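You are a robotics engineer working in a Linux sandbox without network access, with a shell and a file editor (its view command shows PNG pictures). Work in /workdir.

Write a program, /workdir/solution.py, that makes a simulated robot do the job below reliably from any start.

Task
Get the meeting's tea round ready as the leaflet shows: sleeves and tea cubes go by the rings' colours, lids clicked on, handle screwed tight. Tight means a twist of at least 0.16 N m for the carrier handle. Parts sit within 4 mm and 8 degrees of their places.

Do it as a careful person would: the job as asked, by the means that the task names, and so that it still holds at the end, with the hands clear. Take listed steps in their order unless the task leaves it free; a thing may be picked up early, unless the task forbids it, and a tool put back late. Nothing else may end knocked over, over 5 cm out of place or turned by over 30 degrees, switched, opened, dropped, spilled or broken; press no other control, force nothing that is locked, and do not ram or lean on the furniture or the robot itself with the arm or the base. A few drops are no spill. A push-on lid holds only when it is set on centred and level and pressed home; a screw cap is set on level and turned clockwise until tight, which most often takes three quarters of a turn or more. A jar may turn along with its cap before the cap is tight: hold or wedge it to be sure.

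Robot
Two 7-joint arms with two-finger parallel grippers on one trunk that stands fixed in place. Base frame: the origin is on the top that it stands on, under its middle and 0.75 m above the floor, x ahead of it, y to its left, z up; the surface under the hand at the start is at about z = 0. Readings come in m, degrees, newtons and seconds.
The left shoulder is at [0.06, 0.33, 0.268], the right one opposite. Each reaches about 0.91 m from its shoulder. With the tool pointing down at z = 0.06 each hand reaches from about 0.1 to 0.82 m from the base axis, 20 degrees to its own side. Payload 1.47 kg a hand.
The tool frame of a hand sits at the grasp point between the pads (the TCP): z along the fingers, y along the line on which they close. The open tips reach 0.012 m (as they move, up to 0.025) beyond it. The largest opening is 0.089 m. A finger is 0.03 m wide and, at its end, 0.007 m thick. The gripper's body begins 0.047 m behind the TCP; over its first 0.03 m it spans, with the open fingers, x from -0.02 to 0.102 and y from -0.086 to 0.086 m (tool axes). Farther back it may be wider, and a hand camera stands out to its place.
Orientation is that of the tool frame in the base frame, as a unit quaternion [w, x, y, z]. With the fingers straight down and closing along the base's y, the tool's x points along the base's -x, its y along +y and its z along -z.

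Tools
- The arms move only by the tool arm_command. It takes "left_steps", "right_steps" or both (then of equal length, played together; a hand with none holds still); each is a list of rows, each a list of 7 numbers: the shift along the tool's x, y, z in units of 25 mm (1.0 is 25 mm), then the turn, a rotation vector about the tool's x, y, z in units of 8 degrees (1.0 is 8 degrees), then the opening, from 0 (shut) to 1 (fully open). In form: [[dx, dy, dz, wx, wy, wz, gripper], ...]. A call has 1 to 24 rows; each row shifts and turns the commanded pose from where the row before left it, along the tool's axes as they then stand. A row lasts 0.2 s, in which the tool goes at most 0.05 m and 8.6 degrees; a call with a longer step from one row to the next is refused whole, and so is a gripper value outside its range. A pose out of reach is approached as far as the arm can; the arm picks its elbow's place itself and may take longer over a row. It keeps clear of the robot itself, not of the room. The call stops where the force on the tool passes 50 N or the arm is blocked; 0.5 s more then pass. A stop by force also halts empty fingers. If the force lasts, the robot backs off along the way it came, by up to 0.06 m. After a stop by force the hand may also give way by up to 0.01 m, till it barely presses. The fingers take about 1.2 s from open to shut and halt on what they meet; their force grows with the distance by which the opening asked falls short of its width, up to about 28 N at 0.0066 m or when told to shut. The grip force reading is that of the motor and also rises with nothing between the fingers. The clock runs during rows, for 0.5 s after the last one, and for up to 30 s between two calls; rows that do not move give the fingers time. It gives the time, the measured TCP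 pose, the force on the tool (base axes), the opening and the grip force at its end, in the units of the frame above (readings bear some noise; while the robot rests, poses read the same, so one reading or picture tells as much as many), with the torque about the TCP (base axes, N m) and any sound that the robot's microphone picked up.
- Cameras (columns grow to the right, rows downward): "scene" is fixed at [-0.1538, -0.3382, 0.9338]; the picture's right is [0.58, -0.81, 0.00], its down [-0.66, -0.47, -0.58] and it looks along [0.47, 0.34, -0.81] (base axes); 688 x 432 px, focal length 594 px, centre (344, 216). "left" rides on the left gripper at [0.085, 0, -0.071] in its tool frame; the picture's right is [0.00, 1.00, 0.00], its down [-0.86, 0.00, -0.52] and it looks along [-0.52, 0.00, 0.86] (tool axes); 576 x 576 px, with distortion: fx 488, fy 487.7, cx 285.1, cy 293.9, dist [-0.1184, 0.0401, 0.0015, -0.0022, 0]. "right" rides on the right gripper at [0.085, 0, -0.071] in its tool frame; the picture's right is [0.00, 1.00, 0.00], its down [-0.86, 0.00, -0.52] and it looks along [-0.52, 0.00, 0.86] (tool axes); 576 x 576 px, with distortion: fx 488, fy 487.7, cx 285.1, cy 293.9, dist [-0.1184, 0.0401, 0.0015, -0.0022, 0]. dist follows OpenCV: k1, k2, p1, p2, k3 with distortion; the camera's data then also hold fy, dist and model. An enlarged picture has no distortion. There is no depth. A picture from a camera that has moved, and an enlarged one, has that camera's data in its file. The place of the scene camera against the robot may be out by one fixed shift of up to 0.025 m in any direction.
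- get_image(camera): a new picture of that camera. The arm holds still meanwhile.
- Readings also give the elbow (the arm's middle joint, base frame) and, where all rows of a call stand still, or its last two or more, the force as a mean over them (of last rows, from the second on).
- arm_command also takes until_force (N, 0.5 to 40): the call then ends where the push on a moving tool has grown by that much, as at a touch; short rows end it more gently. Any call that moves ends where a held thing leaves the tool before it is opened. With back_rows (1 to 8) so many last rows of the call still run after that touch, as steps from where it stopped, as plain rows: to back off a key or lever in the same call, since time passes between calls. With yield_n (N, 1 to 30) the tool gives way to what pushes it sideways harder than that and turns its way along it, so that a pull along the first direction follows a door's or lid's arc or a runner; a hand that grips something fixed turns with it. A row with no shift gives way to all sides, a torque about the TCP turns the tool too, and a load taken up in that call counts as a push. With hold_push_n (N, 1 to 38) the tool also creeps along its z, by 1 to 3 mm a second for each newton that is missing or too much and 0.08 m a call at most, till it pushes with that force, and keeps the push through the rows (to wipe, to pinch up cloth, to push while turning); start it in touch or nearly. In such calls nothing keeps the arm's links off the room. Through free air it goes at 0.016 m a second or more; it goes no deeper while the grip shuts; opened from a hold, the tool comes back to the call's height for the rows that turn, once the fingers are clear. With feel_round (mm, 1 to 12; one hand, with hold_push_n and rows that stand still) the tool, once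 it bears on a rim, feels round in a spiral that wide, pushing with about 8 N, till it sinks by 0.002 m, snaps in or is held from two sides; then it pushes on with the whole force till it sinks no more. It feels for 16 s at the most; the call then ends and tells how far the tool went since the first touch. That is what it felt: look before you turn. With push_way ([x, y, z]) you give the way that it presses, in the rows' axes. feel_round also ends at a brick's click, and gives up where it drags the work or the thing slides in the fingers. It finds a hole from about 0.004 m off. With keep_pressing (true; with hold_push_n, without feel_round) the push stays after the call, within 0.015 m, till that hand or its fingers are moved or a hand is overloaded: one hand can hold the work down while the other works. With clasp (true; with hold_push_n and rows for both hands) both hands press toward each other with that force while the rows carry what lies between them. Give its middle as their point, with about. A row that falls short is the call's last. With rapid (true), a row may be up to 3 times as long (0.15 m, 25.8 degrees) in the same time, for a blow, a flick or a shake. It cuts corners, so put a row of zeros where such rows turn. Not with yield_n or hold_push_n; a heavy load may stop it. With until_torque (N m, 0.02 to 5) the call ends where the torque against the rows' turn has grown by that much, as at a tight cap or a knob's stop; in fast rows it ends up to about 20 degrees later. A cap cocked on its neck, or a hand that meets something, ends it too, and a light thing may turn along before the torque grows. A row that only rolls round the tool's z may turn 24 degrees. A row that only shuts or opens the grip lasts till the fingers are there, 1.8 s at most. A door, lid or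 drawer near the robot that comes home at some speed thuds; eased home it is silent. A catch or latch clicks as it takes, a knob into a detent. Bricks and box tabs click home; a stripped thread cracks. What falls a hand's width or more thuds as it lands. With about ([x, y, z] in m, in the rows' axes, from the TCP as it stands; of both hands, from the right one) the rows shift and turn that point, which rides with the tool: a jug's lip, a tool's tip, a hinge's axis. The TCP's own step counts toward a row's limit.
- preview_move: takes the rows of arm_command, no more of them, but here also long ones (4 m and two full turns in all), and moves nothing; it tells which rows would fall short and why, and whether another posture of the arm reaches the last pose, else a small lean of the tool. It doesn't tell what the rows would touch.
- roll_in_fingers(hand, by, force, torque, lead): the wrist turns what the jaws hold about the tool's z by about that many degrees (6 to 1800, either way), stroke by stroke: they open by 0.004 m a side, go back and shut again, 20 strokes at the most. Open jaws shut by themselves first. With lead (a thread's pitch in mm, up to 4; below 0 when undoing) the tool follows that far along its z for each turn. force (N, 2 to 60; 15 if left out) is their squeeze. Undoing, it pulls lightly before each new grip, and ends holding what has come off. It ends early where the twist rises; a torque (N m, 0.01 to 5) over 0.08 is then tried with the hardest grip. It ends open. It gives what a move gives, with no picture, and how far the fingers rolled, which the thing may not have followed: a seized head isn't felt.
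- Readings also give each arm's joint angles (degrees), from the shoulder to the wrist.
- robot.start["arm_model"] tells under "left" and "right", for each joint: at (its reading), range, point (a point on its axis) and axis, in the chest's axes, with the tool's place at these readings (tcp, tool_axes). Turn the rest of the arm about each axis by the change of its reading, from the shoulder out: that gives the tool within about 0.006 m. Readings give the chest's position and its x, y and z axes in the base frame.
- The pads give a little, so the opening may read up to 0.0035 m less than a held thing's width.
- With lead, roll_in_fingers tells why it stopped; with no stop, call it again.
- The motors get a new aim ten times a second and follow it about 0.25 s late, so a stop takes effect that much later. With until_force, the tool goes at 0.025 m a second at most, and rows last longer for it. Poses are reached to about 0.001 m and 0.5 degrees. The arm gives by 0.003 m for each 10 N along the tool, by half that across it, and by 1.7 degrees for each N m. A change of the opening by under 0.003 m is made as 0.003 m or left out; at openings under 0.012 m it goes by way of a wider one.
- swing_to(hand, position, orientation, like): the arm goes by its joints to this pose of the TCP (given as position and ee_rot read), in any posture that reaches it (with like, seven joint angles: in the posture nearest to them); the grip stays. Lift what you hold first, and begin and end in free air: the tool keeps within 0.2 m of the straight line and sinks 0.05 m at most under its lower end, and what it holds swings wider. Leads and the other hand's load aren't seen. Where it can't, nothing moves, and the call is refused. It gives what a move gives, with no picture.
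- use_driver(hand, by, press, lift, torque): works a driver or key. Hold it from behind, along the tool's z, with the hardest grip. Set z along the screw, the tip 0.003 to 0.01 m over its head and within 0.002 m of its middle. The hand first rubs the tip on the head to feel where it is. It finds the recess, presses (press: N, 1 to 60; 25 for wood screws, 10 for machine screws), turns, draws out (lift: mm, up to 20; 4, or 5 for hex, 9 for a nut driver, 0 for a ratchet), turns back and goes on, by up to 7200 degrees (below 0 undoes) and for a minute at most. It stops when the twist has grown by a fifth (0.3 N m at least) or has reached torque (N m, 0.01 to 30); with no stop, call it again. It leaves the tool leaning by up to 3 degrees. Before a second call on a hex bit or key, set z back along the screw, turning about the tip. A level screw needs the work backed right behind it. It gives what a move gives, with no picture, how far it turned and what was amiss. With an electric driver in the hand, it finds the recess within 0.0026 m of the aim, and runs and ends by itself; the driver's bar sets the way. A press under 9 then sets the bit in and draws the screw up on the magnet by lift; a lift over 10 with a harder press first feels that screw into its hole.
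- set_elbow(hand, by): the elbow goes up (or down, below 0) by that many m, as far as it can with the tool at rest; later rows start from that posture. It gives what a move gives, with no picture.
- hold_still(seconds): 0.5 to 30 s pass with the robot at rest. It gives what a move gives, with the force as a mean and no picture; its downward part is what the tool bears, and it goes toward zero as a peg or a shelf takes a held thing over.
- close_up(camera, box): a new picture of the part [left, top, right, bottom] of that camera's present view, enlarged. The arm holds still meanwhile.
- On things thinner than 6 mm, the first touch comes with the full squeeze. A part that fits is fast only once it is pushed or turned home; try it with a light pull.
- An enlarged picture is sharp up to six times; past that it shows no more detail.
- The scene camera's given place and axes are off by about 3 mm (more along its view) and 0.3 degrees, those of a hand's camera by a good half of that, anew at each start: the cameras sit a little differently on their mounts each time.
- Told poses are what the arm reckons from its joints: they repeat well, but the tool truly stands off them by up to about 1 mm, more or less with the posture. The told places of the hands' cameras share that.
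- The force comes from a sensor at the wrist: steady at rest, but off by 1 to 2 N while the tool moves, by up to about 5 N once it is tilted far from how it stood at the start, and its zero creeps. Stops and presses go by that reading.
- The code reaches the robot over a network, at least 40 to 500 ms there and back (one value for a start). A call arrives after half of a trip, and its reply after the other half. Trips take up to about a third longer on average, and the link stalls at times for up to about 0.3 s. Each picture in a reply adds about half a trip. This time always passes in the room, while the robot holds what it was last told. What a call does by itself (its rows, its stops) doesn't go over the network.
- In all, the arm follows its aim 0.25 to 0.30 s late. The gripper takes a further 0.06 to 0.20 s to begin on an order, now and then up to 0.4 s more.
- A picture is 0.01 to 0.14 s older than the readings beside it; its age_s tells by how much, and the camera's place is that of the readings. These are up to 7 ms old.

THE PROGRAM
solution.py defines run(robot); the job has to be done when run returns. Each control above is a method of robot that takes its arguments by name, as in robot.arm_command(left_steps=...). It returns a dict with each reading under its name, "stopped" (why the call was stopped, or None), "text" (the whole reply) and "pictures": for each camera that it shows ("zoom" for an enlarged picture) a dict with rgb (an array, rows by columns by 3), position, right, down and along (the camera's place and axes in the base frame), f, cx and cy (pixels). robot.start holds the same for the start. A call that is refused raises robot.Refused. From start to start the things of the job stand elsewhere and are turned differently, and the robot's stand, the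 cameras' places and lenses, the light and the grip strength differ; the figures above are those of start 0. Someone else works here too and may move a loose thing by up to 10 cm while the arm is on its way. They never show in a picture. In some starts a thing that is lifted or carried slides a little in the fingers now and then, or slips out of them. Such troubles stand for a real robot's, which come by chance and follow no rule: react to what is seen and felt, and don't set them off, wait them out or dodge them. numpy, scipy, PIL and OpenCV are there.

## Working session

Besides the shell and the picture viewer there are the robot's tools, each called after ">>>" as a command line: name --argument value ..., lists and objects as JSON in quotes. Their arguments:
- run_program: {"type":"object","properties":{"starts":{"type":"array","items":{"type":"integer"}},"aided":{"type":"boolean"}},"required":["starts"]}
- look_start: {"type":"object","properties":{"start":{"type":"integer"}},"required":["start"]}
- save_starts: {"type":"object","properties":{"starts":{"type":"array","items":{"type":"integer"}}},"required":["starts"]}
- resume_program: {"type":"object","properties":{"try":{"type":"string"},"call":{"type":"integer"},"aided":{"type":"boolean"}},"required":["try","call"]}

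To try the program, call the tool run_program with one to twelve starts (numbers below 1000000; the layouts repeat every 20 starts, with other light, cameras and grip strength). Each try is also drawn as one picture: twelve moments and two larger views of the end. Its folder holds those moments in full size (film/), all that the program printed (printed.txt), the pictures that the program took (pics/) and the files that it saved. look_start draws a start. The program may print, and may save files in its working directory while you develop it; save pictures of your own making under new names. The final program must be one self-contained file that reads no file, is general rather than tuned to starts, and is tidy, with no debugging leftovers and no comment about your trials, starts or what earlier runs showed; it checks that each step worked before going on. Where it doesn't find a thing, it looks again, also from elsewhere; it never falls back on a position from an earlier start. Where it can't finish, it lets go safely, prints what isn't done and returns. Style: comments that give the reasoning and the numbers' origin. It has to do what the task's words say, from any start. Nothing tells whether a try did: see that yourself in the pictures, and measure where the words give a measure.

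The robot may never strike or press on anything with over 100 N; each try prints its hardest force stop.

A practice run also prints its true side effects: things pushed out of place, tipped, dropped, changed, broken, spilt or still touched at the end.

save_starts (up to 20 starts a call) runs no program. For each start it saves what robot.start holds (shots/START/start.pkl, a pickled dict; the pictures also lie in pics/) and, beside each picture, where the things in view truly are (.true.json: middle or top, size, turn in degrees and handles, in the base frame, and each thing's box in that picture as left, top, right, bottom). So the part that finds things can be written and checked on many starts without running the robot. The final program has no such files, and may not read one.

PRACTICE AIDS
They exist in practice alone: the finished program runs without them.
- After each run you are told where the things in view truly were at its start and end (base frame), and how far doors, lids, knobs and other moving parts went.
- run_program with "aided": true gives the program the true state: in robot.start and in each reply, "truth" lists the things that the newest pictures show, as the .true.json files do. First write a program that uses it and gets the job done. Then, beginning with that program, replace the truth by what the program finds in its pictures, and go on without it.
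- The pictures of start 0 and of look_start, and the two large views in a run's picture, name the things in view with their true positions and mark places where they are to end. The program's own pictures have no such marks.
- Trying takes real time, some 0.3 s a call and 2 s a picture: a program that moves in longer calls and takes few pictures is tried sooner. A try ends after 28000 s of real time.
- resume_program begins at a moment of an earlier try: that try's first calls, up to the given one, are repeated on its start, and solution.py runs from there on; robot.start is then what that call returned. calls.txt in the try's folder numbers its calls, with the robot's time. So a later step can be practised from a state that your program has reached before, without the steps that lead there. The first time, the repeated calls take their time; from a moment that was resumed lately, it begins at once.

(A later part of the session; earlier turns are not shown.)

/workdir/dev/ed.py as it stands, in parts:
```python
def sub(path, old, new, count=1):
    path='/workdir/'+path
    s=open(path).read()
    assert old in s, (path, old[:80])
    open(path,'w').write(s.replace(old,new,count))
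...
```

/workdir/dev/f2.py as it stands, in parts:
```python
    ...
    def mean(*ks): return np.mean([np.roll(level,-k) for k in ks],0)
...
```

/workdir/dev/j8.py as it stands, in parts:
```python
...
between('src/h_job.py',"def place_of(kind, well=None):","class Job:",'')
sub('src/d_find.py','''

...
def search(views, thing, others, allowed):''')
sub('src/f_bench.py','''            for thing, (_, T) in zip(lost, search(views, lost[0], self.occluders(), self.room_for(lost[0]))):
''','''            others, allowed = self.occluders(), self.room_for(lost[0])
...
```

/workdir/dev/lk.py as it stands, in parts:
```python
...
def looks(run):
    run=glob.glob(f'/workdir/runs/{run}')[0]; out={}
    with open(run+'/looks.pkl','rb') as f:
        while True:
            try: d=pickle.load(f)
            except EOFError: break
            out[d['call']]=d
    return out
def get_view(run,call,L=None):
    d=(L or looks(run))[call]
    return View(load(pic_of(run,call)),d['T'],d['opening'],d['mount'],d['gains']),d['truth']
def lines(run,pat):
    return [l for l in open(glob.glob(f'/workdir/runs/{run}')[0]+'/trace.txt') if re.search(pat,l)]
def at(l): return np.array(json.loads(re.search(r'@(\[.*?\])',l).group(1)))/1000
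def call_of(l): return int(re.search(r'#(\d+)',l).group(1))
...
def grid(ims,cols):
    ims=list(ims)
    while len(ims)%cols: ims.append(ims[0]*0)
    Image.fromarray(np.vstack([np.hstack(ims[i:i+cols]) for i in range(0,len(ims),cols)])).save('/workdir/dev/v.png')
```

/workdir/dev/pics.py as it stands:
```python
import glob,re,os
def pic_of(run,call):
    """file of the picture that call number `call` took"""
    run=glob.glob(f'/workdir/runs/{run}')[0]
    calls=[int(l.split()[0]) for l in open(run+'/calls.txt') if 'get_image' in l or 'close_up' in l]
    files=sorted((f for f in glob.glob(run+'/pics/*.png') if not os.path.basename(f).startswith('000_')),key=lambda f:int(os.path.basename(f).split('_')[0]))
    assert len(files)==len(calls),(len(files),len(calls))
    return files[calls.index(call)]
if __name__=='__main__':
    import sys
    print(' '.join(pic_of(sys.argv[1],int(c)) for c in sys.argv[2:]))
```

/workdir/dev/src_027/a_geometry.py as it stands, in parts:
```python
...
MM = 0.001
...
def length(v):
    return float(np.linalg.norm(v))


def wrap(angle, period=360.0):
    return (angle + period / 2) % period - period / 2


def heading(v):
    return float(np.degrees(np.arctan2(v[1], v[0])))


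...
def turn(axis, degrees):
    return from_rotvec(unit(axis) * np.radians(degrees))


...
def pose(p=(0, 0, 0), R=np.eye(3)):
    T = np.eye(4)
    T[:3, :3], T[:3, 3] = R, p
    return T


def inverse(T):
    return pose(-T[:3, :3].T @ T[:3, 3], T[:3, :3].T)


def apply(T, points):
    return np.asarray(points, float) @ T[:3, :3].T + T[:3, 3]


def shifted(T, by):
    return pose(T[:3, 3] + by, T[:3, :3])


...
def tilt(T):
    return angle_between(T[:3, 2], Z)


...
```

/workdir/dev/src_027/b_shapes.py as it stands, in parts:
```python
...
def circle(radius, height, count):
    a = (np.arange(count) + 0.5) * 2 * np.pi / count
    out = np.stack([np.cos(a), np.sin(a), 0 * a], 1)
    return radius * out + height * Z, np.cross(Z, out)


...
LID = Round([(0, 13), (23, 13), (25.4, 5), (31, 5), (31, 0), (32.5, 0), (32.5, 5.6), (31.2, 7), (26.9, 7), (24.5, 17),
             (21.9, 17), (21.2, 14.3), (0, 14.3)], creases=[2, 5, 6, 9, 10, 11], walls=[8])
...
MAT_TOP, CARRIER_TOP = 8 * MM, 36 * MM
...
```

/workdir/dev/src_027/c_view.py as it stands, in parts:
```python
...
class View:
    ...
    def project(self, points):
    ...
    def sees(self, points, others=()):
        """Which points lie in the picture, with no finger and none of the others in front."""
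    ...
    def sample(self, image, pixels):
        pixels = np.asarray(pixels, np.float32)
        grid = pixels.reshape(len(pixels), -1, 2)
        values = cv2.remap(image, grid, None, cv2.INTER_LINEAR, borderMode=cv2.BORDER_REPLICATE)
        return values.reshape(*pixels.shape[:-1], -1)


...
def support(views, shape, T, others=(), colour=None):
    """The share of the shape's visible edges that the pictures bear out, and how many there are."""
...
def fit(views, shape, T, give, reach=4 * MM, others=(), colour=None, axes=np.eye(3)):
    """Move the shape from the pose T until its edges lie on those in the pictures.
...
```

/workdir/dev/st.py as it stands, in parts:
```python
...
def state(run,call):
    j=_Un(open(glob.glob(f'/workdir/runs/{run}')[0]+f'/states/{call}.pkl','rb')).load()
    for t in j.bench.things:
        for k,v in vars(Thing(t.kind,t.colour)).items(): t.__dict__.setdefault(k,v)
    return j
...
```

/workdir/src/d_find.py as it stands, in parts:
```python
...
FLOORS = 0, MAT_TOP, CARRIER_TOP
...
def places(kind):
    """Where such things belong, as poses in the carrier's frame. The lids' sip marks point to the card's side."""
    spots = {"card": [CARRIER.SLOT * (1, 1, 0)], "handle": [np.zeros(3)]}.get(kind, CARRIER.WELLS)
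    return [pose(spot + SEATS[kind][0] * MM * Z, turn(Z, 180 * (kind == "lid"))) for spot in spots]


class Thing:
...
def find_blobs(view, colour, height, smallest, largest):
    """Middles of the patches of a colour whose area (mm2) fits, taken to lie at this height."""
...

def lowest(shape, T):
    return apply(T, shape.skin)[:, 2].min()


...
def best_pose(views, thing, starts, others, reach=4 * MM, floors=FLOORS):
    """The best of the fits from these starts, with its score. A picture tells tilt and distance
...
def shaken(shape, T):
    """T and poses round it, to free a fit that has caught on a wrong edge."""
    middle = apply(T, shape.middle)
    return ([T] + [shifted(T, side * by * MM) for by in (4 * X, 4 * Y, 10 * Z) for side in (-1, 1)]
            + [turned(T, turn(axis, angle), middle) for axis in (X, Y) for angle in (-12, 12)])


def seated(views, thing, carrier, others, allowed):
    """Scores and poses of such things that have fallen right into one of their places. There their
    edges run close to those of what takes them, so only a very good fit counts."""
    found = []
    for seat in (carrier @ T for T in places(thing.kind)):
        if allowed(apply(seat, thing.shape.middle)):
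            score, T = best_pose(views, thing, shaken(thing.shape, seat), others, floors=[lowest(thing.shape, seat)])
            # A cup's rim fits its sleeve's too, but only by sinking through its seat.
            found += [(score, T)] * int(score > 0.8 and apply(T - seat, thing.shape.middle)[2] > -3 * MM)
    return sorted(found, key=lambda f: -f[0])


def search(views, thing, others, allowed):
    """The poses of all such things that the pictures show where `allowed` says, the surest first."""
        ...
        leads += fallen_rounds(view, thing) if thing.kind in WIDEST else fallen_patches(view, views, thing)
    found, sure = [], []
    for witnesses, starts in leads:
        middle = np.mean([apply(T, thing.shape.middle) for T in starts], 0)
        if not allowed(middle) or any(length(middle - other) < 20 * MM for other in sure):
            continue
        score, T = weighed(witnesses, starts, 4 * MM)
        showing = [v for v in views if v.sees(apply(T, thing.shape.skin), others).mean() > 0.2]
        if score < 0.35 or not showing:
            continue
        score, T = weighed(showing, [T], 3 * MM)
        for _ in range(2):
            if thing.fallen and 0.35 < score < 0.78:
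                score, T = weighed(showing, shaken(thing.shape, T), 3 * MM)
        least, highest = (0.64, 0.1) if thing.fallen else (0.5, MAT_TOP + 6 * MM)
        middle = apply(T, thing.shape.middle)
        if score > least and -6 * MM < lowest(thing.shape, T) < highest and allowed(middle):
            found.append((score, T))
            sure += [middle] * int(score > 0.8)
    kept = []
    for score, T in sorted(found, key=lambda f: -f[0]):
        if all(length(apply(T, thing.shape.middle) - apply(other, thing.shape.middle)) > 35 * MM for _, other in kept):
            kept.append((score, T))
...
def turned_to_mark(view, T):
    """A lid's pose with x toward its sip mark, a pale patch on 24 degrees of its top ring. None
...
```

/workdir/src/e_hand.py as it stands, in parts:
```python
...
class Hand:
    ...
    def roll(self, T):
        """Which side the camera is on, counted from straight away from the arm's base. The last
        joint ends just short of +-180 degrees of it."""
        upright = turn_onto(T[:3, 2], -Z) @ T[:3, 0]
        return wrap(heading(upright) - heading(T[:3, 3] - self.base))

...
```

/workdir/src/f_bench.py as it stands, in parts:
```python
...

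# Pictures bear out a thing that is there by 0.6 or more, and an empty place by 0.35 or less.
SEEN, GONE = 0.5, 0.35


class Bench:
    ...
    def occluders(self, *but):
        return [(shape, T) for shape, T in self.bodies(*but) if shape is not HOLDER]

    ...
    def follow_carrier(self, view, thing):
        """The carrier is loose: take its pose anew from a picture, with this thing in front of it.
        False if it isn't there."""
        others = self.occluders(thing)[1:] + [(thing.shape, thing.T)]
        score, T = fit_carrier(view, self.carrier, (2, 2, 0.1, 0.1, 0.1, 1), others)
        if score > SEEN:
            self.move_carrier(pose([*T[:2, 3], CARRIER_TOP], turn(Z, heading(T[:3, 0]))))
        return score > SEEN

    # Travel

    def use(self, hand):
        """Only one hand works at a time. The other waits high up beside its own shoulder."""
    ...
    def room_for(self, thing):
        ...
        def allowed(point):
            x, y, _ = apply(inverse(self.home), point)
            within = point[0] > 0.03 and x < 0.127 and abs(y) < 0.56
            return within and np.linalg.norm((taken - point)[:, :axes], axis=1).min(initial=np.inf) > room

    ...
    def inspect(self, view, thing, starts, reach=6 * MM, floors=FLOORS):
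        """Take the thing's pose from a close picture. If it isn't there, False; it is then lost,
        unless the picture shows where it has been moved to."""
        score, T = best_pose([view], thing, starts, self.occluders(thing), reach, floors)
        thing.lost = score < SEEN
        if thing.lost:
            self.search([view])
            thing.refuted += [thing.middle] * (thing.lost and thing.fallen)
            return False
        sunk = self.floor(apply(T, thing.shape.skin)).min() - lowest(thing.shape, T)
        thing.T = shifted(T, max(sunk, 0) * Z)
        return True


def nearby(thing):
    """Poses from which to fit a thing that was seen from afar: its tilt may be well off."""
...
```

View /workdir/dev/v.png

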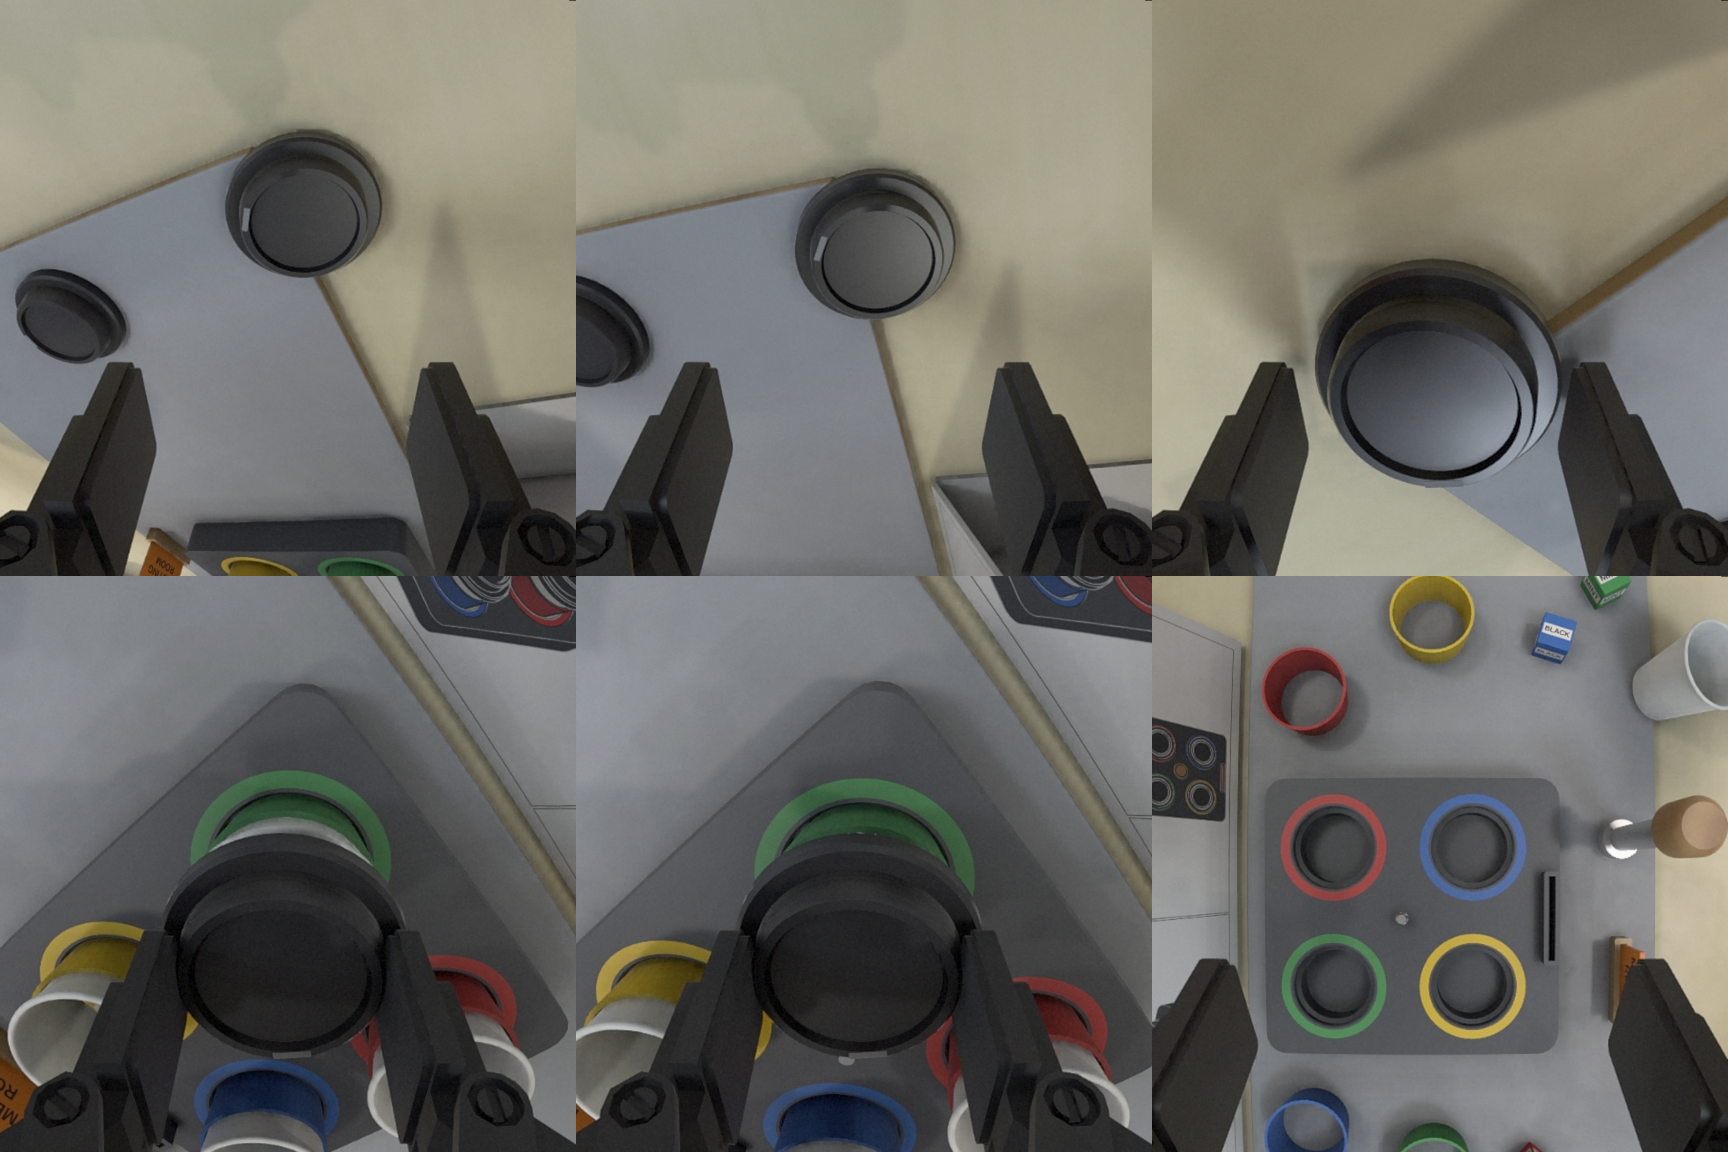

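```bash
cd /workdir/dev; cat > k2.py <<'EOF'
exec(open('lk.py').read())
def paler_of(view,T):
    ring = apply(T, circle(23.2 * MM, 17 * MM, 120)[0])
    level = np.log(view.sample(view.rgb, view.project(ring)).mean(1) + 5)
    def step(side):
        return np.mean([np.roll(level, side * k) - np.roll(level, side * (k + 4)) for k in (1, 2, 3)], 0)
    return np.minimum(step(-1), step(1)) * view.sees(ring), view.sees(ring)
rows=[]
for run in sorted(glob.glob('/workdir/runs/02[027]_start*')):
    R=run.split('/')[-1]; L=looks(R)
    for l in lines(R,r'(inspect|load)#\d+ lid .*err'):
        if 'LOST' in l: continue
        c=call_of(l); v,tr=get_view(R,c,L); m=at(l)
        u=min((u for u in tr if 'lid' in u['name']),key=lambda u:length(np.array(u['centre'])-m))
        if u['tilt']>20: continue
        T0=pose(np.array(u['centre'])-LID.middle,turn(Z,u['yaw']-90))
        th=Thing('lid',None); th.T=T0
        fits=[fit([v],LID,S,(3,3,1,15,15,.1),3*MM) for S in (nearby(th) if u['tilt']>4 else [T0])]
        sc=[support([v],LID,S)[0] for S in fits]; T=fits[int(np.argmax(sc))]
        p,seen=paler_of(v,T); ang=wrap(3*(np.arange(120)+.5))
        near=np.abs(ang)<10
        kind='load' if 'load' in l else 'hover' if length(v.eye-m)>.16 else 'close'
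        rows.append((R,c,kind,max(sc),p[near].max(),p[np.abs(ang)>20].max(),seen[near].mean(),ang[near][p[near].argmax()]))
pickle.dump(rows,open('k2.pkl','wb'))
for kind in('hover','close','load'):
    r=[x for x in rows if x[2]==kind]; a=np.array([x[3:] for x in r])
    vis=a[:,3]>.9
    print(kind,len(r),'visible',vis.sum(),'true pct',np.percentile(a[vis,1],[0,2,10,25,50,90]).round(2),'false pct',np.percentile(a[:,2],[50,90,98,100]).round(2))
    for x in r:
        if x[5]>.15 or (x[4]<.2): print('   ',x[0],x[1],*np.round(x[3:],2))
EOF
time python3 k2.py
```

```text
hover 145 visible 145 true pct [-0.06 -0.02  0.08  0.19  0.46  0.92] false pct [0.04 0.08 0.1  0.16]
    020_start22 371 0.92 -0.01 0.03 1.0 -7.5
    020_start22 399 0.92 0.02 0.03 1.0 7.5
    020_start23 425 0.88 -0.01 0.04 1.0 7.5
    020_start23 465 0.99 0.03 0.01 1.0 -7.5
    020_start23 491 0.94 0.12 0.05 1.0 -1.5
    020_start23 519 0.96 0.1 0.04 1.0 1.5
    020_start26 440 0.92 0.09 0.01 1.0 -1.5
    020_start26 470 0.93 0.2 0.11 1.0 1.5
    020_start29 369 0.93 0.12 0.02 1.0 -1.5
    020_start29 438 0.93 -0.06 0.09 1.0 -7.5
    020_start30 382 0.71 -0.01 0.16 1.0 -1.5
    020_start30 410 0.94 0.17 0.04 1.0 -1.5
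    020_start30 445 0.96 0.08 0.03 1.0 -1.5
    020_start35 364 0.96 0.1 0.02 1.0 1.5
    020_start35 423 0.94 0.06 0.03 1.0 1.5
    020_start35 428 0.97 0.09 0.03 1.0 -4.5
    020_start36 400 0.95 0.08 0.06 1.0 7.5
    020_start36 435 0.97 -0.01 0.04 1.0 -7.5
    020_start36 492 0.92 0.17 0.02 1.0 1.5
    020_start39 407 0.93 0.17 0.05 1.0 -1.5
    022_start45 377 0.94 0.12 0.05 1.0 1.5
    022_start51 409 0.9 0.11 0.01 1.0 7.5
    022_start52 412 0.96 0.01 0.05 1.0 -7.5
    022_start52 446 0.72 0.08 0.06 1.0 -1.5
    022_start57 466 0.94 0.19 0.03 1.0 -1.5
    022_start58 484 0.72 -0.0 0.03 1.0 -7.5
    027_start140 487 0.92 0.04 0.03 1.0 -7.5
    027_start81 379 0.91 0.18 0.01 1.0 -1.5
    027_start81 408 0.92 0.19 0.02 1.0 1.5
    027_start84 464 0.95 0.19 0.05 1.0 -1.5
    027_start87 507 0.93 0.1 0.05 1.0 1.5
    027_start91 382 0.67 0.16 0.08 1.0 1.5
    027_start91 438 0.93 -0.0 0.02 1.0 7.5
    027_start92 528 0.96 -0.02 0.05 1.0 -7.5
    027_start94 389 0.95 0.11 0.01 1.0 -1.5
    027_start94 419 0.93 0.08 0.02 1.0 7.5
    027_start94 454 0.94 -0.05 0.09 1.0 -7.5
    027_start96 402 0.97 0.11 0.02 1.0 -1.5
    027_start96 408 0.95 0.12 0.03 1.0 1.5
close 73 visible 73 true pct [-0.21 -0.1  -0.03  0.33  0.53  0.83] false pct [0.07 0.12 0.27 0.35]
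    020_start26 420 0.93 -0.03 0.07 1.0 7.5
    020_start30 454 0.95 -0.08 0.13 1.0 -7.5
    020_start35 437 0.94 0.19 0.1 1.0 1.5
    020_start39 416 0.95 0.08 0.18 1.0 4.5
    022_start48 422 0.95 0.3 0.25 1.0 -1.5
    022_start52 421 0.93 -0.11 0.1 1.0 7.5
    022_start52 451 0.73 0.12 0.1 1.0 -1.5
    022_start53 390 0.94 0.02 0.35 1.0 7.5
    022_start53 438 0.86 0.15 0.28 1.0 1.5
    022_start57 386 0.96 -0.09 0.02 1.0 -7.5
    027_start140 496 0.95 -0.03 0.06 1.0 7.5
    027_start84 393 0.95 -0.21 0.05 1.0 -7.5
    027_start87 456 0.99 -0.05 0.04 1.0 -7.5
    027_start87 556 0.94 -0.02 0.1 1.0 7.5
    027_start92 537 0.93 -0.09 0.1 1.0 7.5
    027_start94 463 0.95 0.12 0.07 1.0 1.5
load 142 visible 142 true pct [-0.22 -0.11  0.31  0.47  0.61  0.82] false pct [0.1  0.32 0.46 0.77]
    020_start22 387 0.75 -0.22 0.77 1.0 7.5
    020_start22 448 0.94 0.78 0.22 1.0 1.5
    020_start22 455 0.94 0.72 0.32 1.0 1.5
    020_start23 446 0.95 0.65 0.49 1.0 -1.5
    020_start23 453 0.97 0.67 0.43 1.0 -1.5
    020_start23 480 0.99 0.61 0.35 1.0 -1.5
    020_start23 484 0.86 0.54 0.39 1.0 -1.5
    020_start23 507 0.98 0.56 0.2 1.0 1.5
    020_start23 514 0.98 0.58 0.34 1.0 -1.5
    020_start26 433 0.95 0.32 0.23 1.0 -1.5
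    020_start29 453 0.94 0.66 0.24 1.0 1.5
    020_start29 460 0.95 0.62 0.23 1.0 1.5
    020_start30 373 0.88 0.56 0.53 1.0 -4.5
    020_start30 398 0.97 0.55 0.23 1.0 -1.5
    020_start30 405 0.81 0.09 0.18 1.0 -4.5
    020_start35 354 0.98 0.56 0.26 1.0 1.5
    020_start35 359 0.99 0.56 0.22 1.0 1.5
    020_start35 417 0.97 0.43 0.35 1.0 -1.5
    020_start35 443 0.97 0.62 0.33 1.0 1.5
    020_start35 450 0.96 0.68 0.26 1.0 1.5
    020_start36 480 0.98 -0.06 0.09 1.0 -7.5
    020_start36 487 0.97 -0.07 0.08 1.0 -7.5
    022_start51 404 0.97 0.44 0.18 1.0 -1.5
    022_start52 427 0.95 0.71 0.32 1.0 1.5
    022_start52 435 0.97 0.68 0.37 1.0 1.5
    022_start52 498 0.77 -0.15 0.4 1.0 -7.5
    022_start53 374 0.97 0.56 0.2 1.0 -1.5
    022_start58 416 0.96 0.6 0.18 1.0 -1.5
    022_start58 470 0.98 0.03 0.1 1.0 7.5
    022_start58 478 0.97 0.04 0.09 1.0 -7.5
    027_start140 446 0.82 0.13 0.23 1.0 -1.5
    027_start140 502 0.96 0.62 0.2 1.0 1.5
    027_start140 510 0.97 0.64 0.21 1.0 1.5
    027_start84 451 0.99 0.49 0.29 1.0 -1.5
    027_start84 459 0.98 0.48 0.27 1.0 -1.5
    027_start91 493 0.97 0.45 0.45 1.0 -1.5
    027_start91 498 0.97 0.45 0.44 1.0 1.5
    027_start92 551 0.96 0.38 0.17 1.0 1.5
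    027_start96 389 0.98 -0.13 0.15 1.0 -7.5
    027_start96 397 0.98 -0.1 0.16 1.0 -7.5
real	0m32.653s
user	0m28.544s
sys	0m0.848s
```

```bash
cd /workdir; grep -n -B6 -A6 "689   take FAILED" runs/027_start91/trace.txt | cut -c1-200; for s in 91 94 87 96 81; do echo == $s; grep -A12 "take card" runs/027_start$s/trace.txt | cut -c1-260; done
```

```text
124- 669   inspect#382 lid 0.94 @[336,98,78] t0 err[1.7,0.5,-0.1] tt0 yaw0 
125- 669   => lid OK 0.20
126- 669 take lid call 382 real961
127- 669 plan lid left lean0/0 roll65/-78 open66 goal[431, 98] cpu0.1 
128- 676   inspect#387 lid 0.95 @[449,366,16] t0 err[0.7,0.2,-0.6] tt0 yaw101 
129- 676 plan lid left lean0/0 roll25/-17 open66 goal[431, 98] cpu0.0 
130: 689   take FAILED lid
131- 689 take lid call 393 real995
132- 693 plan lid right lean0/0 roll-58/77 open66 goal[335, 2] cpu0.1 
133- 699   inspect#399 lid 0.95 @[358,-299,16] t0 
134- 712 plan lid right lean0/0 roll14/-30 open66 goal[335, 2] cpu0.1 
135- 720   inspect#414 lid 0.94 @[358,-299,16] t0 
136- 732   load#420 lid 0.96 0.96 @[336,3,93] t0 w 52.5 moved [0.3, -0.1, 0.2]
== 91
 865 take card call 504 real1251
 865 plan card left lean0/0 roll-35/-38 open18 goal[283, 50] cpu0.0 
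 871   inspect#508 card 0.99 @[223,99,31] t0 err[0.6,-0.6,-0.0] tt0 yaw0 
 876   inspect#511 card 0.98 @[223,99,31] t0 err[0.6,-0.8,-0.0] tt0 yaw0 
 884   load#517 card 1.0 1.0 @[283,51,80] t1 err[0.3,1.2,-1.4] tt0 yaw-0 w 4.0 moved [-1.7, -0.3, 1.4]
 884   aim [282.6, 50.3] carrier [382.6, 50.4] 0.1 1.0
 897    #524  hold_push_n=5 |  [282.9, 48.7, 98.9] w 4.0 F [-1.5, 0.6, 3.4] M 0.0
 902    #525  hold_push_n=8 feel_round=3 | it sank and bears again, or is held from two sides the left tool went since the first touch=[-0.0022, 0.0011, -0.0101] [280.7, 49.9, 88.7] w 4.0 F [0.4, -0.1, 0.8] M -0.02
 902   enter True -1.1 at [282.1, 51.3] F [0.4, -0.1, 0.8] stop
 906   inspect#529 card 1.00 @[284,50,59] t4 err[0.6,-0.0,-0.2] tt3 yaw-0 
 906   => card OK 0.47
 906 take handle call 529 real1320
 906 plan handle NONE cpu0.0 
== 94
 711 take card call 483 real1107
 711 plan card right lean4/0 roll21/30 open18 goal[282, 50] cpu0.0 
 715   inspect#487 card 1.00 @[222,102,31] t0 err[-0.5,1.6,-0.0] tt0 yaw1 
 715 plan card right lean0/0 roll21/30 open18 goal[282, 50] cpu0.0 
 721   inspect#492 card 0.85 @[221,102,31] t0 err[-0.6,1.7,0.0] tt0 yaw0 
 728   load#498 card 1.0 1.0 @[281,49,80] t1 err[-0.4,-0.3,-1.4] tt1 yaw-0 w 3.9 moved [-1.2, -0.9, 1.0]
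 728   aim [281.4, 50.8] carrier [381.4, 51.2] 0.2 0.99
 738    #505  hold_push_n=5 |  [282.7, 52.9, 98.6] w 3.9 F [-0.7, -2.1, 3.5] M 0.02
 742    #506  hold_push_n=8 feel_round=3 | it sank and bears again, or is held from two sides the right tool went since the first touch=[-0.0006, -0.0013, -0.0101] [282.0, 51.5, 88.4] w 3.9 F [0.2, 0.9, 0.9] M 0.0
 742   enter True -1.2 at [281.5, 49.6] F [0.2, 0.9, 0.9] stop
 746   inspect#510 card 1.00 @[282,51,59] t0 err[0.2,1.9,-0.0] tt0 yaw0 
 746   => card OK 0.07
 746 take handle call 510 real1173
== 87
1284 take card call 577 real1847
1284 plan card right lean0/0 roll21/30 open18 goal[282, 49] cpu0.0 
1290   inspect#581 card 0.97 @[222,100,31] t0 err[-0.1,-0.3,-0.0] tt0 yaw0 
1296   inspect#584 card 0.85 @[222,100,31] t0 err[-0.2,0.0,-0.0] tt0 yaw-0 
1304   load#590 card 1.0 1.0 @[283,48,81] t3 err[-0.4,-0.9,-1.4] tt0 yaw0 w 3.8 moved [-1.6, -0.3, 0.8]
1304   aim [282.0, 49.3] carrier [382.0, 49.5] 0.1 0.98
1316    #596  hold_push_n=5 |  [282.3, 48.0, 94.3] w 3.8 F [-0.3, -0.3, 0.6] M 0.0
1334    #597  hold_push_n=8 feel_round=3 |  the right tool went since the first touch=[-0.0006, 0.0003, -0.0005] [282.0, 48.9, 88.3] w 3.8 F [1.3, -2.2, 8.1] M -0.12
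1334   enter True -0.7 at [281.7, 49.1] F [1.3, -2.2, 8.1] 
1339   inspect#601 card 1.00 @[282,50,59] t0 err[0.1,-0.3,0.0] tt0 yaw-0 
1339   => card OK 0.16
1339 take handle call 601 real1990
1339 plan handle right lean0/0 roll17/16 open46 goal[382, 49] cpu0.0 
== 96
 721 take card call 469 real1027
 721 plan card right lean0/0 roll26/38 open18 goal[282, -50] cpu0.0 
 727   inspect#473 card 1.00 @[221,-2,29] t2 err[-0.6,-2.0,-1.8] tt0 yaw-0 
 732   inspect#476 card 0.93 @[222,0,31] t0 err[-0.0,-0.4,-0.0] tt0 yaw0 
 739   load#482 card 1.0 1.0 @[281,-51,81] t0 err[-0.6,-1.6,-1.0] tt0 yaw-0 w 3.9 moved [-1.2, -0.1, 0.6]
 739   aim [281.8, -51.2] carrier [381.8, -51.4] -0.1 0.98
 751   enter True -0.5 at [281.7, -51.2] F [-0.2, 0.3, 1.1] stop
 755   inspect#493 card 1.00 @[283,-51,59] t3 err[-0.4,-0.8,-0.5] tt2 yaw0 
 755   => card OK 0.32
 755 take handle call 493 real1077
 755 plan handle NONE cpu0.0 
 755 plan handle NONE cpu0.8 
 755 plan handle right lean22/1 roll-3/-3 open32 goal[474, -311] cpu1.3 
== 81
 841 take card call 478 real1228
 841 plan card right lean0/0 roll19/27 open18 goal[282, 100] cpu0.0 
 846   inspect#482 card 1.00 @[222,149,29] t1 err[-0.5,-0.7,-2.0] tt0 yaw-0 
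 852   inspect#485 card 0.91 @[222,149,29] t0 err[-0.3,-0.8,-1.5] tt0 yaw0 
 860   load#491 card 1.0 1.0 @[281,100,81] t1 err[-0.6,-0.6,-1.3] tt0 yaw0 w 4.0 moved [0.4, -0.6, 0.9]
 860   aim [281.6, 100.1] carrier [381.6, 100.1] 0.0 0.99
 872   enter True -0.6 at [281.2, 99.9] F [-0.3, -0.3, -0.1] stop
 877   inspect#501 card 1.00 @[281,101,59] t0 err[-0.8,0.9,0.0] tt0 yaw0 
 877   => card OK 0.17
 877 take handle call 501 real1276
 877 plan handle NONE cpu0.0 
 885 plan handle left lean35/60 roll27/18 open32 goal[271, 360] cpu1.7 refused1 (the arm would meet the other arm; short )
 894   inspect#508 handle 0.94 @[201,52,18] t93 
```

```bash
cd /workdir/dev; grep -n "handle" ../runs/027_start140/trace.txt | cut -c1-200; cat > k3.py <<'EOF'
exec(open('lk.py').read())
R='027_start140'; L=looks(R)
ims=[]
for c in (20,29,46,55,59,64):
    v,tr=get_view(R,c,L); ims.append(gam(v.raw,1.3))
    print(c,find_blobs(v,'wood',.02,400,2000),find_blobs(v,'wood',.02,100,20000))
grid(ims,3)
EOF
python3 k3.py
```

```text
3:  79 search#55 cpu35 found 17 missing ['handle']
4: 116 search#59 cpu0 found [] missing ['handle']
5: 125 search#64 cpu0 found [] missing ['handle']
6: 131 search#68 cpu1 found [] missing ['handle']
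7: 138 search#72 cpu15 found ['handle@[235,31,20] t90'] missing []
188: 844 take handle call 539 real1280
189: 844 plan handle NONE cpu0.0 
190: 844 plan handle NONE cpu1.6 
191: 844 plan handle right lean12/1 roll7/96 open32 goal[304, -265] cpu1.3 
192: 851   inspect#544 handle 0.65 @[239,30,23] t89 
193: 851 plan handle NONE cpu0.0 
194: 851 plan handle NONE cpu2.3 
195: 851 plan handle right lean12/1 roll8/96 open32 goal[304, -265] cpu1.4 
196: 861   inspect#549 handle 0.96 @[240,29,23] t89 
197: 869   load#555 handle 0.66 0.66 @[272,-211,37] t89 w 17.9 moved [-0.7, -0.8, 0.8]
198: 882   inspect#565 handle 0.93 @[270,-212,23] t89 
199: 882 take handle call 565 real1330
200: 882 plan handle NONE cpu0.0 
201: 882 plan handle right lean44/45 roll-90/-23 open32 goal[343, -210] cpu6.0 refused1 (the arm would meet the robot's body; sho)
202: 896   inspect#571 handle 0.93 @[270,-213,23] t89 
203: 900   inspect#574 handle 0.95 @[270,-213,23] t89 
204: 909   load#580 handle 0.96 0.96 @[341,-210,85] t1 w 17.6 moved [0.6, -0.2, 1.6]
205: 922   inspect#590 handle 0.92 @[341,-210,71] t0 
206: 922 take handle call 590 real1381
207: 922 plan handle right lean0/0 roll-7/-3 open46 goal[382, 50] cpu0.1 
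208: 926   inspect#595 handle 0.93 @[341,-210,71] t0 
209: 932   inspect#598 handle 0.91 @[341,-210,71] t0 
210: 940   load#604 handle 0.95 0.95 @[381,50,125] t0 w 32.0 moved [-0.1, 0.1, 0.5]
219:1094   inspect#627 handle 0.90 @[381,50,100] t0 
220:1094   => handle OK 0.06
20 [array([0.635 , 0.0812, 0.02  ])] [array([0.5334, 0.1649, 0.02  ]), array([0.5732, 0.1489, 0.02  ]), array([0.635 , 0.0812, 0.02  ]), array([0.2321, 0.0906, 0.02  ]), array([ 0.611 , -0.0297,  0.02  ])]
29 [] [array([0.2391, 0.0902, 0.02  ])]
46 [array([0.2078, 0.1158, 0.02  ]), array([0.6354, 0.1564, 0.02  ])] [array([0.2377, 0.0885, 0.02  ]), array([0.2078, 0.1158, 0.02  ]), array([0.6354, 0.1564, 0.02  ]), array([0.5333, 0.1724, 0.02  ]), array([0.5733, 0.1831, 0.02  ]), array([0.1926, 0.1863, 0.02  ])]
55 [] [array([0.239 , 0.0914, 0.02  ])]
59 [] [array([0.2416, 0.0819, 0.02  ])]
64 [] [array([0.2329, 0.0901, 0.02  ]), array([0.5362, 0.167 , 0.02  ])]
```

View /workdir/dev/v.png

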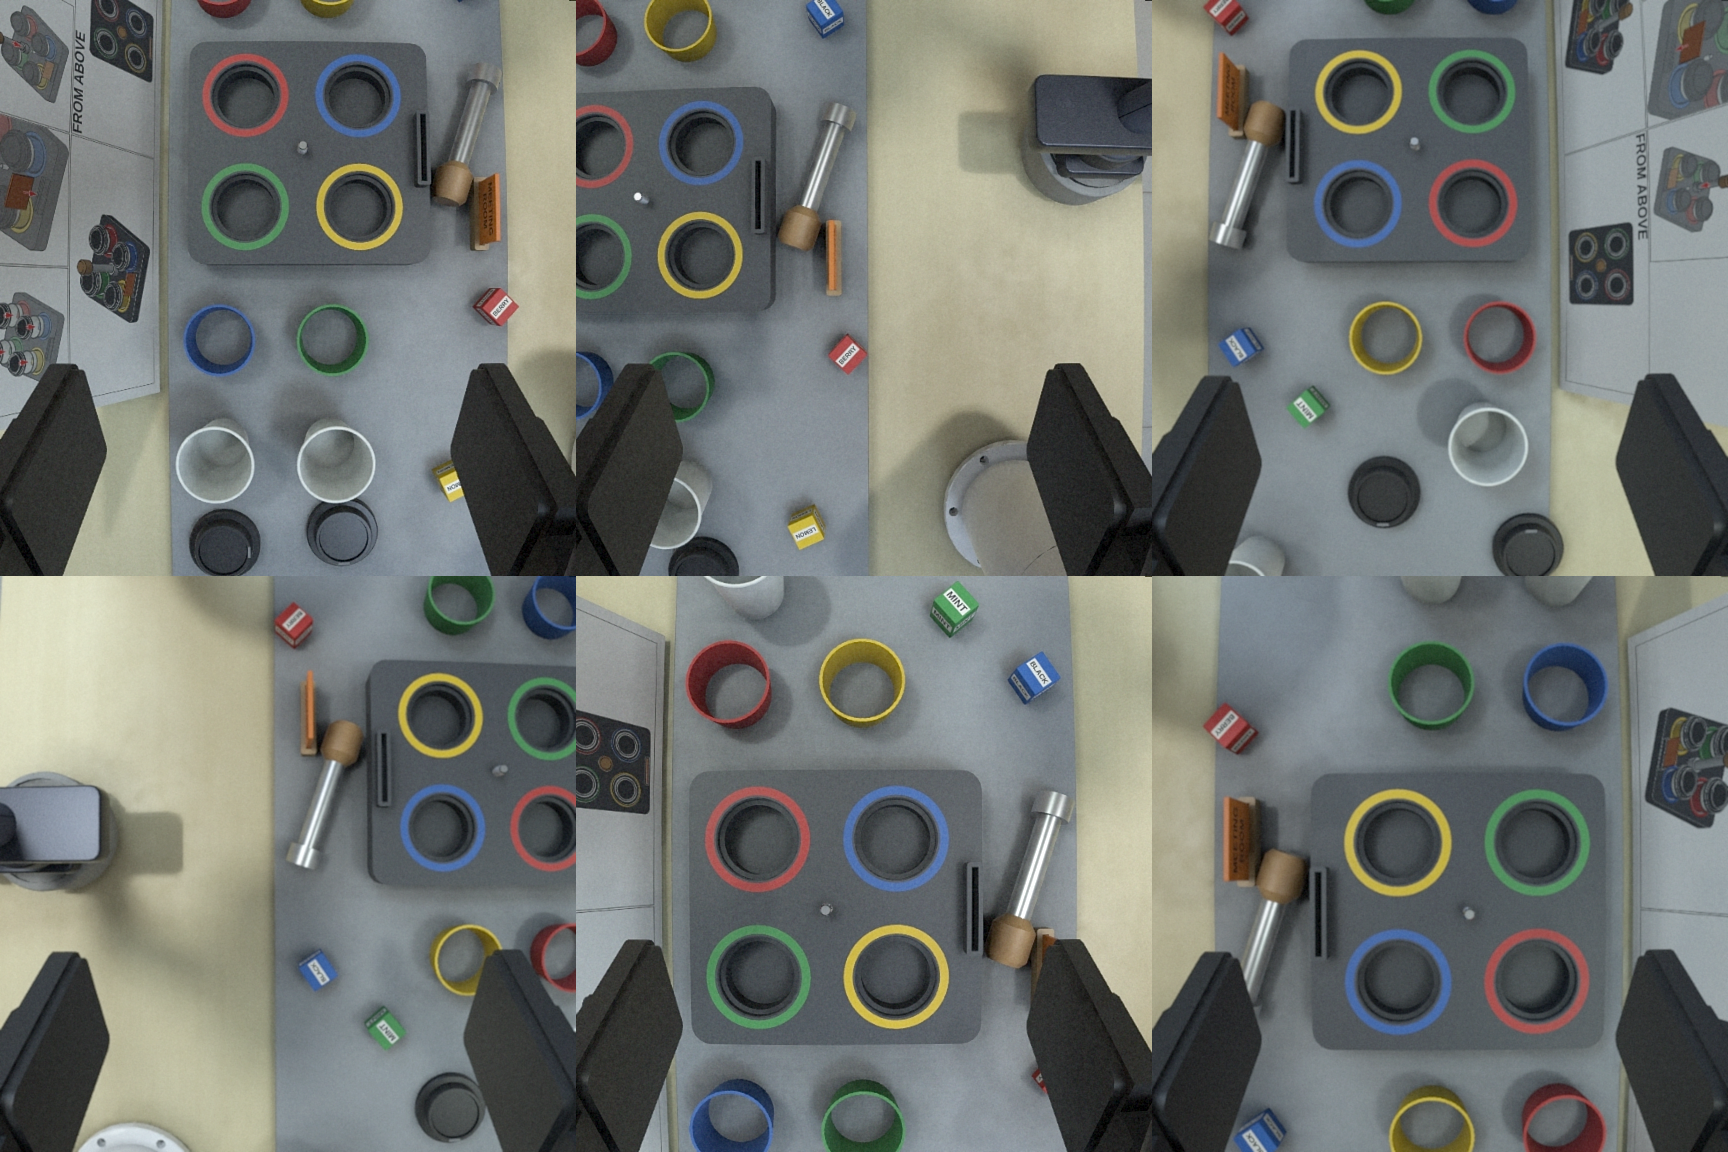

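```bash
cd /workdir/dev; cat > /tmp/e2.py <<'EOF'
import sys; sys.path.insert(0,'/workdir/dev')
from ed import *
sub('src/f_bench.py','''            x, y, _ = apply(inverse(self.home), point)
            within = point[0] > 0.03 and x < 0.127 and abs(y) < 0.56
''','''            # The mat and 0.16 m round it, but not behind the leaflet's foot.
            x, y, _ = apply(inverse(self.home), point)
            within = point[0] > 0.03 and x < (0.127 if abs(y) < 0.23 else 0.28) and abs(y) < 0.56
''')
sub('src/f_bench.py','''# Pictures bear out a thing that is there by 0.6 or more, and an empty place by 0.35 or less.
SEEN, GONE = 0.5, 0.35
''','')
sub('src/d_find.py','''def lowest(shape, T):''','''# Pictures bear out an empty place by 0.35 or less, a thing that is about there by 0.6 or more, and
# its very pose by 0.8 or more.
GONE, SEEN, SURE = 0.35, 0.5, 0.78


def lowest(shape, T):''')
sub('src/d_find.py','''def seated(views''','''def polished(views, thing, score, T, others, floors=FLOORS):
    """A middling fit, begun again from poses round it for as long as that helps."""
    for _ in range(3):
        again = best_pose(views, thing, shaken(thing.shape, T), others, 4 * MM, floors) if score < SURE else (0, T)
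        if again[0] < score + 0.03:
            break
        score, T = again
    return score, T


def seated(views''')
sub('src/d_find.py',"score > 0.8 and apply(T - seat","score > 0.8 and apply(T - seat")
sub('src/d_find.py','''        if score < 0.35 or not showing:''','''        if score < GONE or not showing:''')
sub('src/d_find.py','''thing.fallen and 0.35 < score < 0.78:''','''thing.fallen and GONE < score < SURE:''')
sub('src/d_find.py','''else (0.5, MAT_TOP + 6 * MM)''','''else (SEEN, MAT_TOP + 6 * MM)''')
sub('src/f_bench.py','''        score, T = best_pose([view], thing, starts, self.occluders(thing), reach, floors)
        thing.lost = score < SEEN
        if thing.lost:
            self.search([view])
            thing.refuted += [thing.middle] * (thing.lost and thing.fallen)
            return False
''','''        others = self.occluders(thing)
        score, T = best_pose([view], thing, starts, others, reach, floors)
        thing.lost = score < SEEN
        if thing.lost:
            self.search([view])
            thing.refuted += [thing.middle] * (thing.lost and thing.fallen)
            return False
        _, T = polished([view], thing, score, T, others, floors)
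''')
EOF
python3 /tmp/e2.py; sed -n 28,38p ../src/f_bench.py
cat > k4.py <<'EOF'
exec(open('lk.py').read())
R='027_start87'; L=looks(R)
v,tr=get_view(R,451,L); u=min((u for u in tr if 'lid' in u['name']),key=lambda u:length(np.array(u['centre'])-(.513,.42,.015))); print(u)
th=Thing('lid',None); th.lost=False; th.fallen=True
for p,t in (((.508,.422,.029),7),((.513,.42,.016),0)):
  for a in (0,90,180,270):
    R_=turn(Z,a)@turn(Y,t)
    th.T=pose(np.array(p)-R_@LID.middle,R_)
    s,T=best_pose([v],th,nearby(th),[],6*MM); t0=time.time(); s2,T2=polished([v],th,s,T,[])
    m=turned_to_mark(v,T2)
    print(round(s,2),round(tilt(T)),'->',round(s2,2),round(tilt(T2)),(apply(T2,LID.middle)-u['centre'])*1000,m is not None and round(wrap(heading(m[:3,0])-u['yaw']+90)),round(time.time()-t0,2))
EOF
python3 k4.py
```

```text
            (0.36, -0.03, 0.37), (0.31, 0.22, 0.37), (0.33, 0.46, 0.40), (0.20, -0.04, 0.40), (0.22, 0.50, 0.44)]



class Bench:
    """What is known of the table, the ways to bring that up to date, and safe travel over it."""

    def __init__(self, robot):
        self.hands = [Hand(robot, "left"), Hand(robot, "right")]
        self.working = set(self.hands)      # the hands that are over the table
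        self.carrier = self.home = None     # the carrier's pose now, and as first found
{'name': 'cup lid', 'centre': [0.513, 0.419, 0.015], 'size': [0.067, 0.067, 0.017], 'yaw': -122.0, 'tilt': 11, 'foot_top_z': [-0.002, 0.032]}
0.59 0 -> 0.96 10 [ 0.3743 -0.2704 -0.9788] -1 0.35
0.59 0 -> 0.97 10 [ 0.373  -0.2728 -0.98  ] -1 0.37
0.58 0 -> 0.97 10 [ 0.3119 -0.4    -1.0998] -1 0.35
0.59 0 -> 0.97 10 [ 0.373  -0.2728 -0.98  ] -1 0.35
0.96 10 -> 0.96 10 [ 0.3678 -0.2961 -1.0157] 0 0.0
0.96 10 -> 0.96 10 [ 0.3607 -0.3253 -1.0525] 0 0.0
0.96 10 -> 0.96 10 [ 0.3607 -0.3253 -1.0525] 0 0.0
0.96 10 -> 0.96 10 [ 0.3678 -0.2961 -1.0157] 0 0.0
```

```bash
cd /workdir; python3 - <<'EOF'
import re
s=open('src/f_bench.py').read().replace('0.50, 0.44)]\n\n\n\nclass','0.50, 0.44)]\n\n\nclass'); open('src/f_bench.py','w').write(s)
EOF
grep -h -E "inspect#[0-9]+ [a-z ]+ 0\.(5|6|7[0-7])" runs/02[027]_*/trace.txt | cut -c1-120; grep -c inspect runs/027_start81/trace.txt; cat dev/st.py
```

```text
 281   inspect#174 cup 0.74 @[467,364,38] t0 err[1.5,-0.3,0.4] tt0 
 317   inspect#199 cup 0.73 @[258,-325,38] t0 err[-0.3,-0.3,0.1] tt0 
 316   inspect#199 cup 0.77 @[350,304,37] t0 err[0.2,-0.4,-0.7] tt0 
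 356   inspect#225 cup 0.76 @[207,-326,37] t0 err[0.4,0.3,-0.5] tt0 
 389   inspect#248 cup 0.76 @[453,-254,38] t0 err[0.8,0.6,0.2] tt0 
 868   inspect#597 handle 0.74 @[414,329,23] t89 
 277   inspect#147 cup 0.66 @[194,335,38] t0 err[-0.3,0.1,0.3] tt0 
 361   inspect#195 cup 0.58 @[202,-332,38] t0 err[0.3,0.0,0.4] tt0 
 426   inspect#233 cup 0.64 @[402,-255,38] t0 err[0.1,0.1,0.2] tt0 
 363   inspect#216 cup 0.71 @[256,-340,38] t0 err[-0.3,0.3,0.1] tt0 
 239   inspect#150 cup 0.57 @[178,436,35] t16 err[0.6,1.5,0.1] tt16 
 327   inspect#217 cup 0.76 @[358,-106,38] t0 err[1.5,-0.6,0.2] tt0 
 279   inspect#150 cup 0.57 @[271,360,38] t0 err[-0.4,0.3,-0.0] tt0 
 861   inspect#503 handle 0.50 @[164,47,9] t96 LOST
 866   inspect#507 handle 0.68 @[170,52,22] t88 
 871   inspect#510 handle 0.73 @[169,52,21] t89 
 895   inspect#525 handle 0.52 @[227,-161,35] t101 
 914   inspect#535 handle 0.50 @[227,-162,32] t99 LOST
 231   inspect#152 cup 0.56 @[181,-202,36] t22 err[-0.5,-0.5,-0.3] tt22 
 260   inspect#175 cup 0.71 @[341,-321,38] t0 err[-0.5,-0.1,-0.0] tt0 
 290   inspect#198 cup 0.70 @[222,276,38] t0 err[-1.0,-0.2,0.1] tt0 
 278   inspect#176 cup 0.77 @[452,305,38] t0 err[-0.4,0.1,0.1] tt0 
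 819   inspect#559 handle 0.77 @[270,-213,23] t89 
 708   inspect#513 card 0.76 @[284,98,59] t7 err[1.3,-0.6,0.0] tt4 yaw-3 
 851   inspect#544 handle 0.65 @[239,30,23] t89 
1066   inspect#451 lid 0.59 @[513,420,16] t0 err[0.3,1.2,1.5] tt11 yaw-145 
1077   inspect#456 lid 0.69 @[512,420,14] t6 err[-0.8,1.4,-1.3] tt11 yaw-59 
58
exec(open('/workdir/dev/lk.py').read())
class _Un(pickle.Unpickler):
    def persistent_load(s,k): return None if k=="robot" else GRIPS[k[5:]] if k[:5]=="grip:" else globals()[k]
def state(run,call):
    j=_Un(open(glob.glob(f'/workdir/runs/{run}')[0]+f'/states/{call}.pkl','rb')).load()
    for t in j.bench.things:
        for k,v in vars(Thing(t.kind,t.colour)).items(): t.__dict__.setdefault(k,v)
    return j
Hand.can_follow=lambda s,g:True
Bench.use=lambda s,h:None
def top(bench,extra=(),centre=(.3,.05),half=.2,px=800):
    im=np.full((px,px,3),255,np.uint8)
    def put(P,c):
        for p in P: cv2.circle(im,(int(px/2-(p[1]-centre[1])/half*px/2),int(px/2-(p[0]-centre[0])/half*px/2)),1,c,-1)
    put(bench.cloud(),(90,90,90))
    for P,c in extra: put(P,c)
    return im
```

```bash
cd /workdir/dev; cat > k5.py <<'EOF'
exec(open('st.py').read())
for run in sorted(glob.glob('/workdir/runs/02[027]_start*')):
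    R=run.split('/')[-1]; ls=lines(R,r'inspect#\d+ [a-z ]+ 0\.(5|6|7[0-7])')
    if not ls: continue
    L=looks(R); calls=sorted(int(os.path.basename(f)[:-4]) for f in glob.glob(run+'/states/*.pkl'))
    for l in ls:
        c=call_of(l); v,tr=get_view(R,c,L); m=at(l); kind=re.search(r'#\d+ ([a-z ]+) 0',l)[1].split()[-1]
        try: j=state(R,max(k for k in calls if k<c))
        except Exception as e: print('nostate',R,e); continue
        b=j.bench
        th=min((t for t in b.things if t.kind==kind and t.T is not None),key=lambda t:length(t.middle-m)); th.lost=False
        if kind=='card': th.T=b.carrier@places('card')[0]
        th.T=shifted(th.T,m-th.middle)
        o=b.occluders(th)
        s,T=best_pose([v],th,nearby(th),o,6*MM); t0=time.time(); s2,T2=polished([v],th,s,T,o)
        print(l.strip()[:75].ljust(76),f"{s:.2f} t{tilt(T):.0f} -> {s2:.2f} t{tilt(T2):.0f}",((apply(T2,th.shape.middle)-apply(T,th.shape.middle))*1000).round(1),round(time.time()-t0,1))
EOF
python3 k5.py
```

```text
Traceback (most recent call last):
  File "/workdir/dev/k5.py", line 15, in <module>
    s,T=best_pose([v],th,nearby(th),o,6*MM); t0=time.time(); s2,T2=polished([v],th,s,T,o)
        ~~~~~~~~~^^^^^^^^^^^^^^^^^^^^^^^^^^
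  File "<string>", line 854, in best_pose
  File "<string>", line 854, in <genexpr>
  File "<string>", line 846, in fitted
TypeError: 'Round' object is not callable
```

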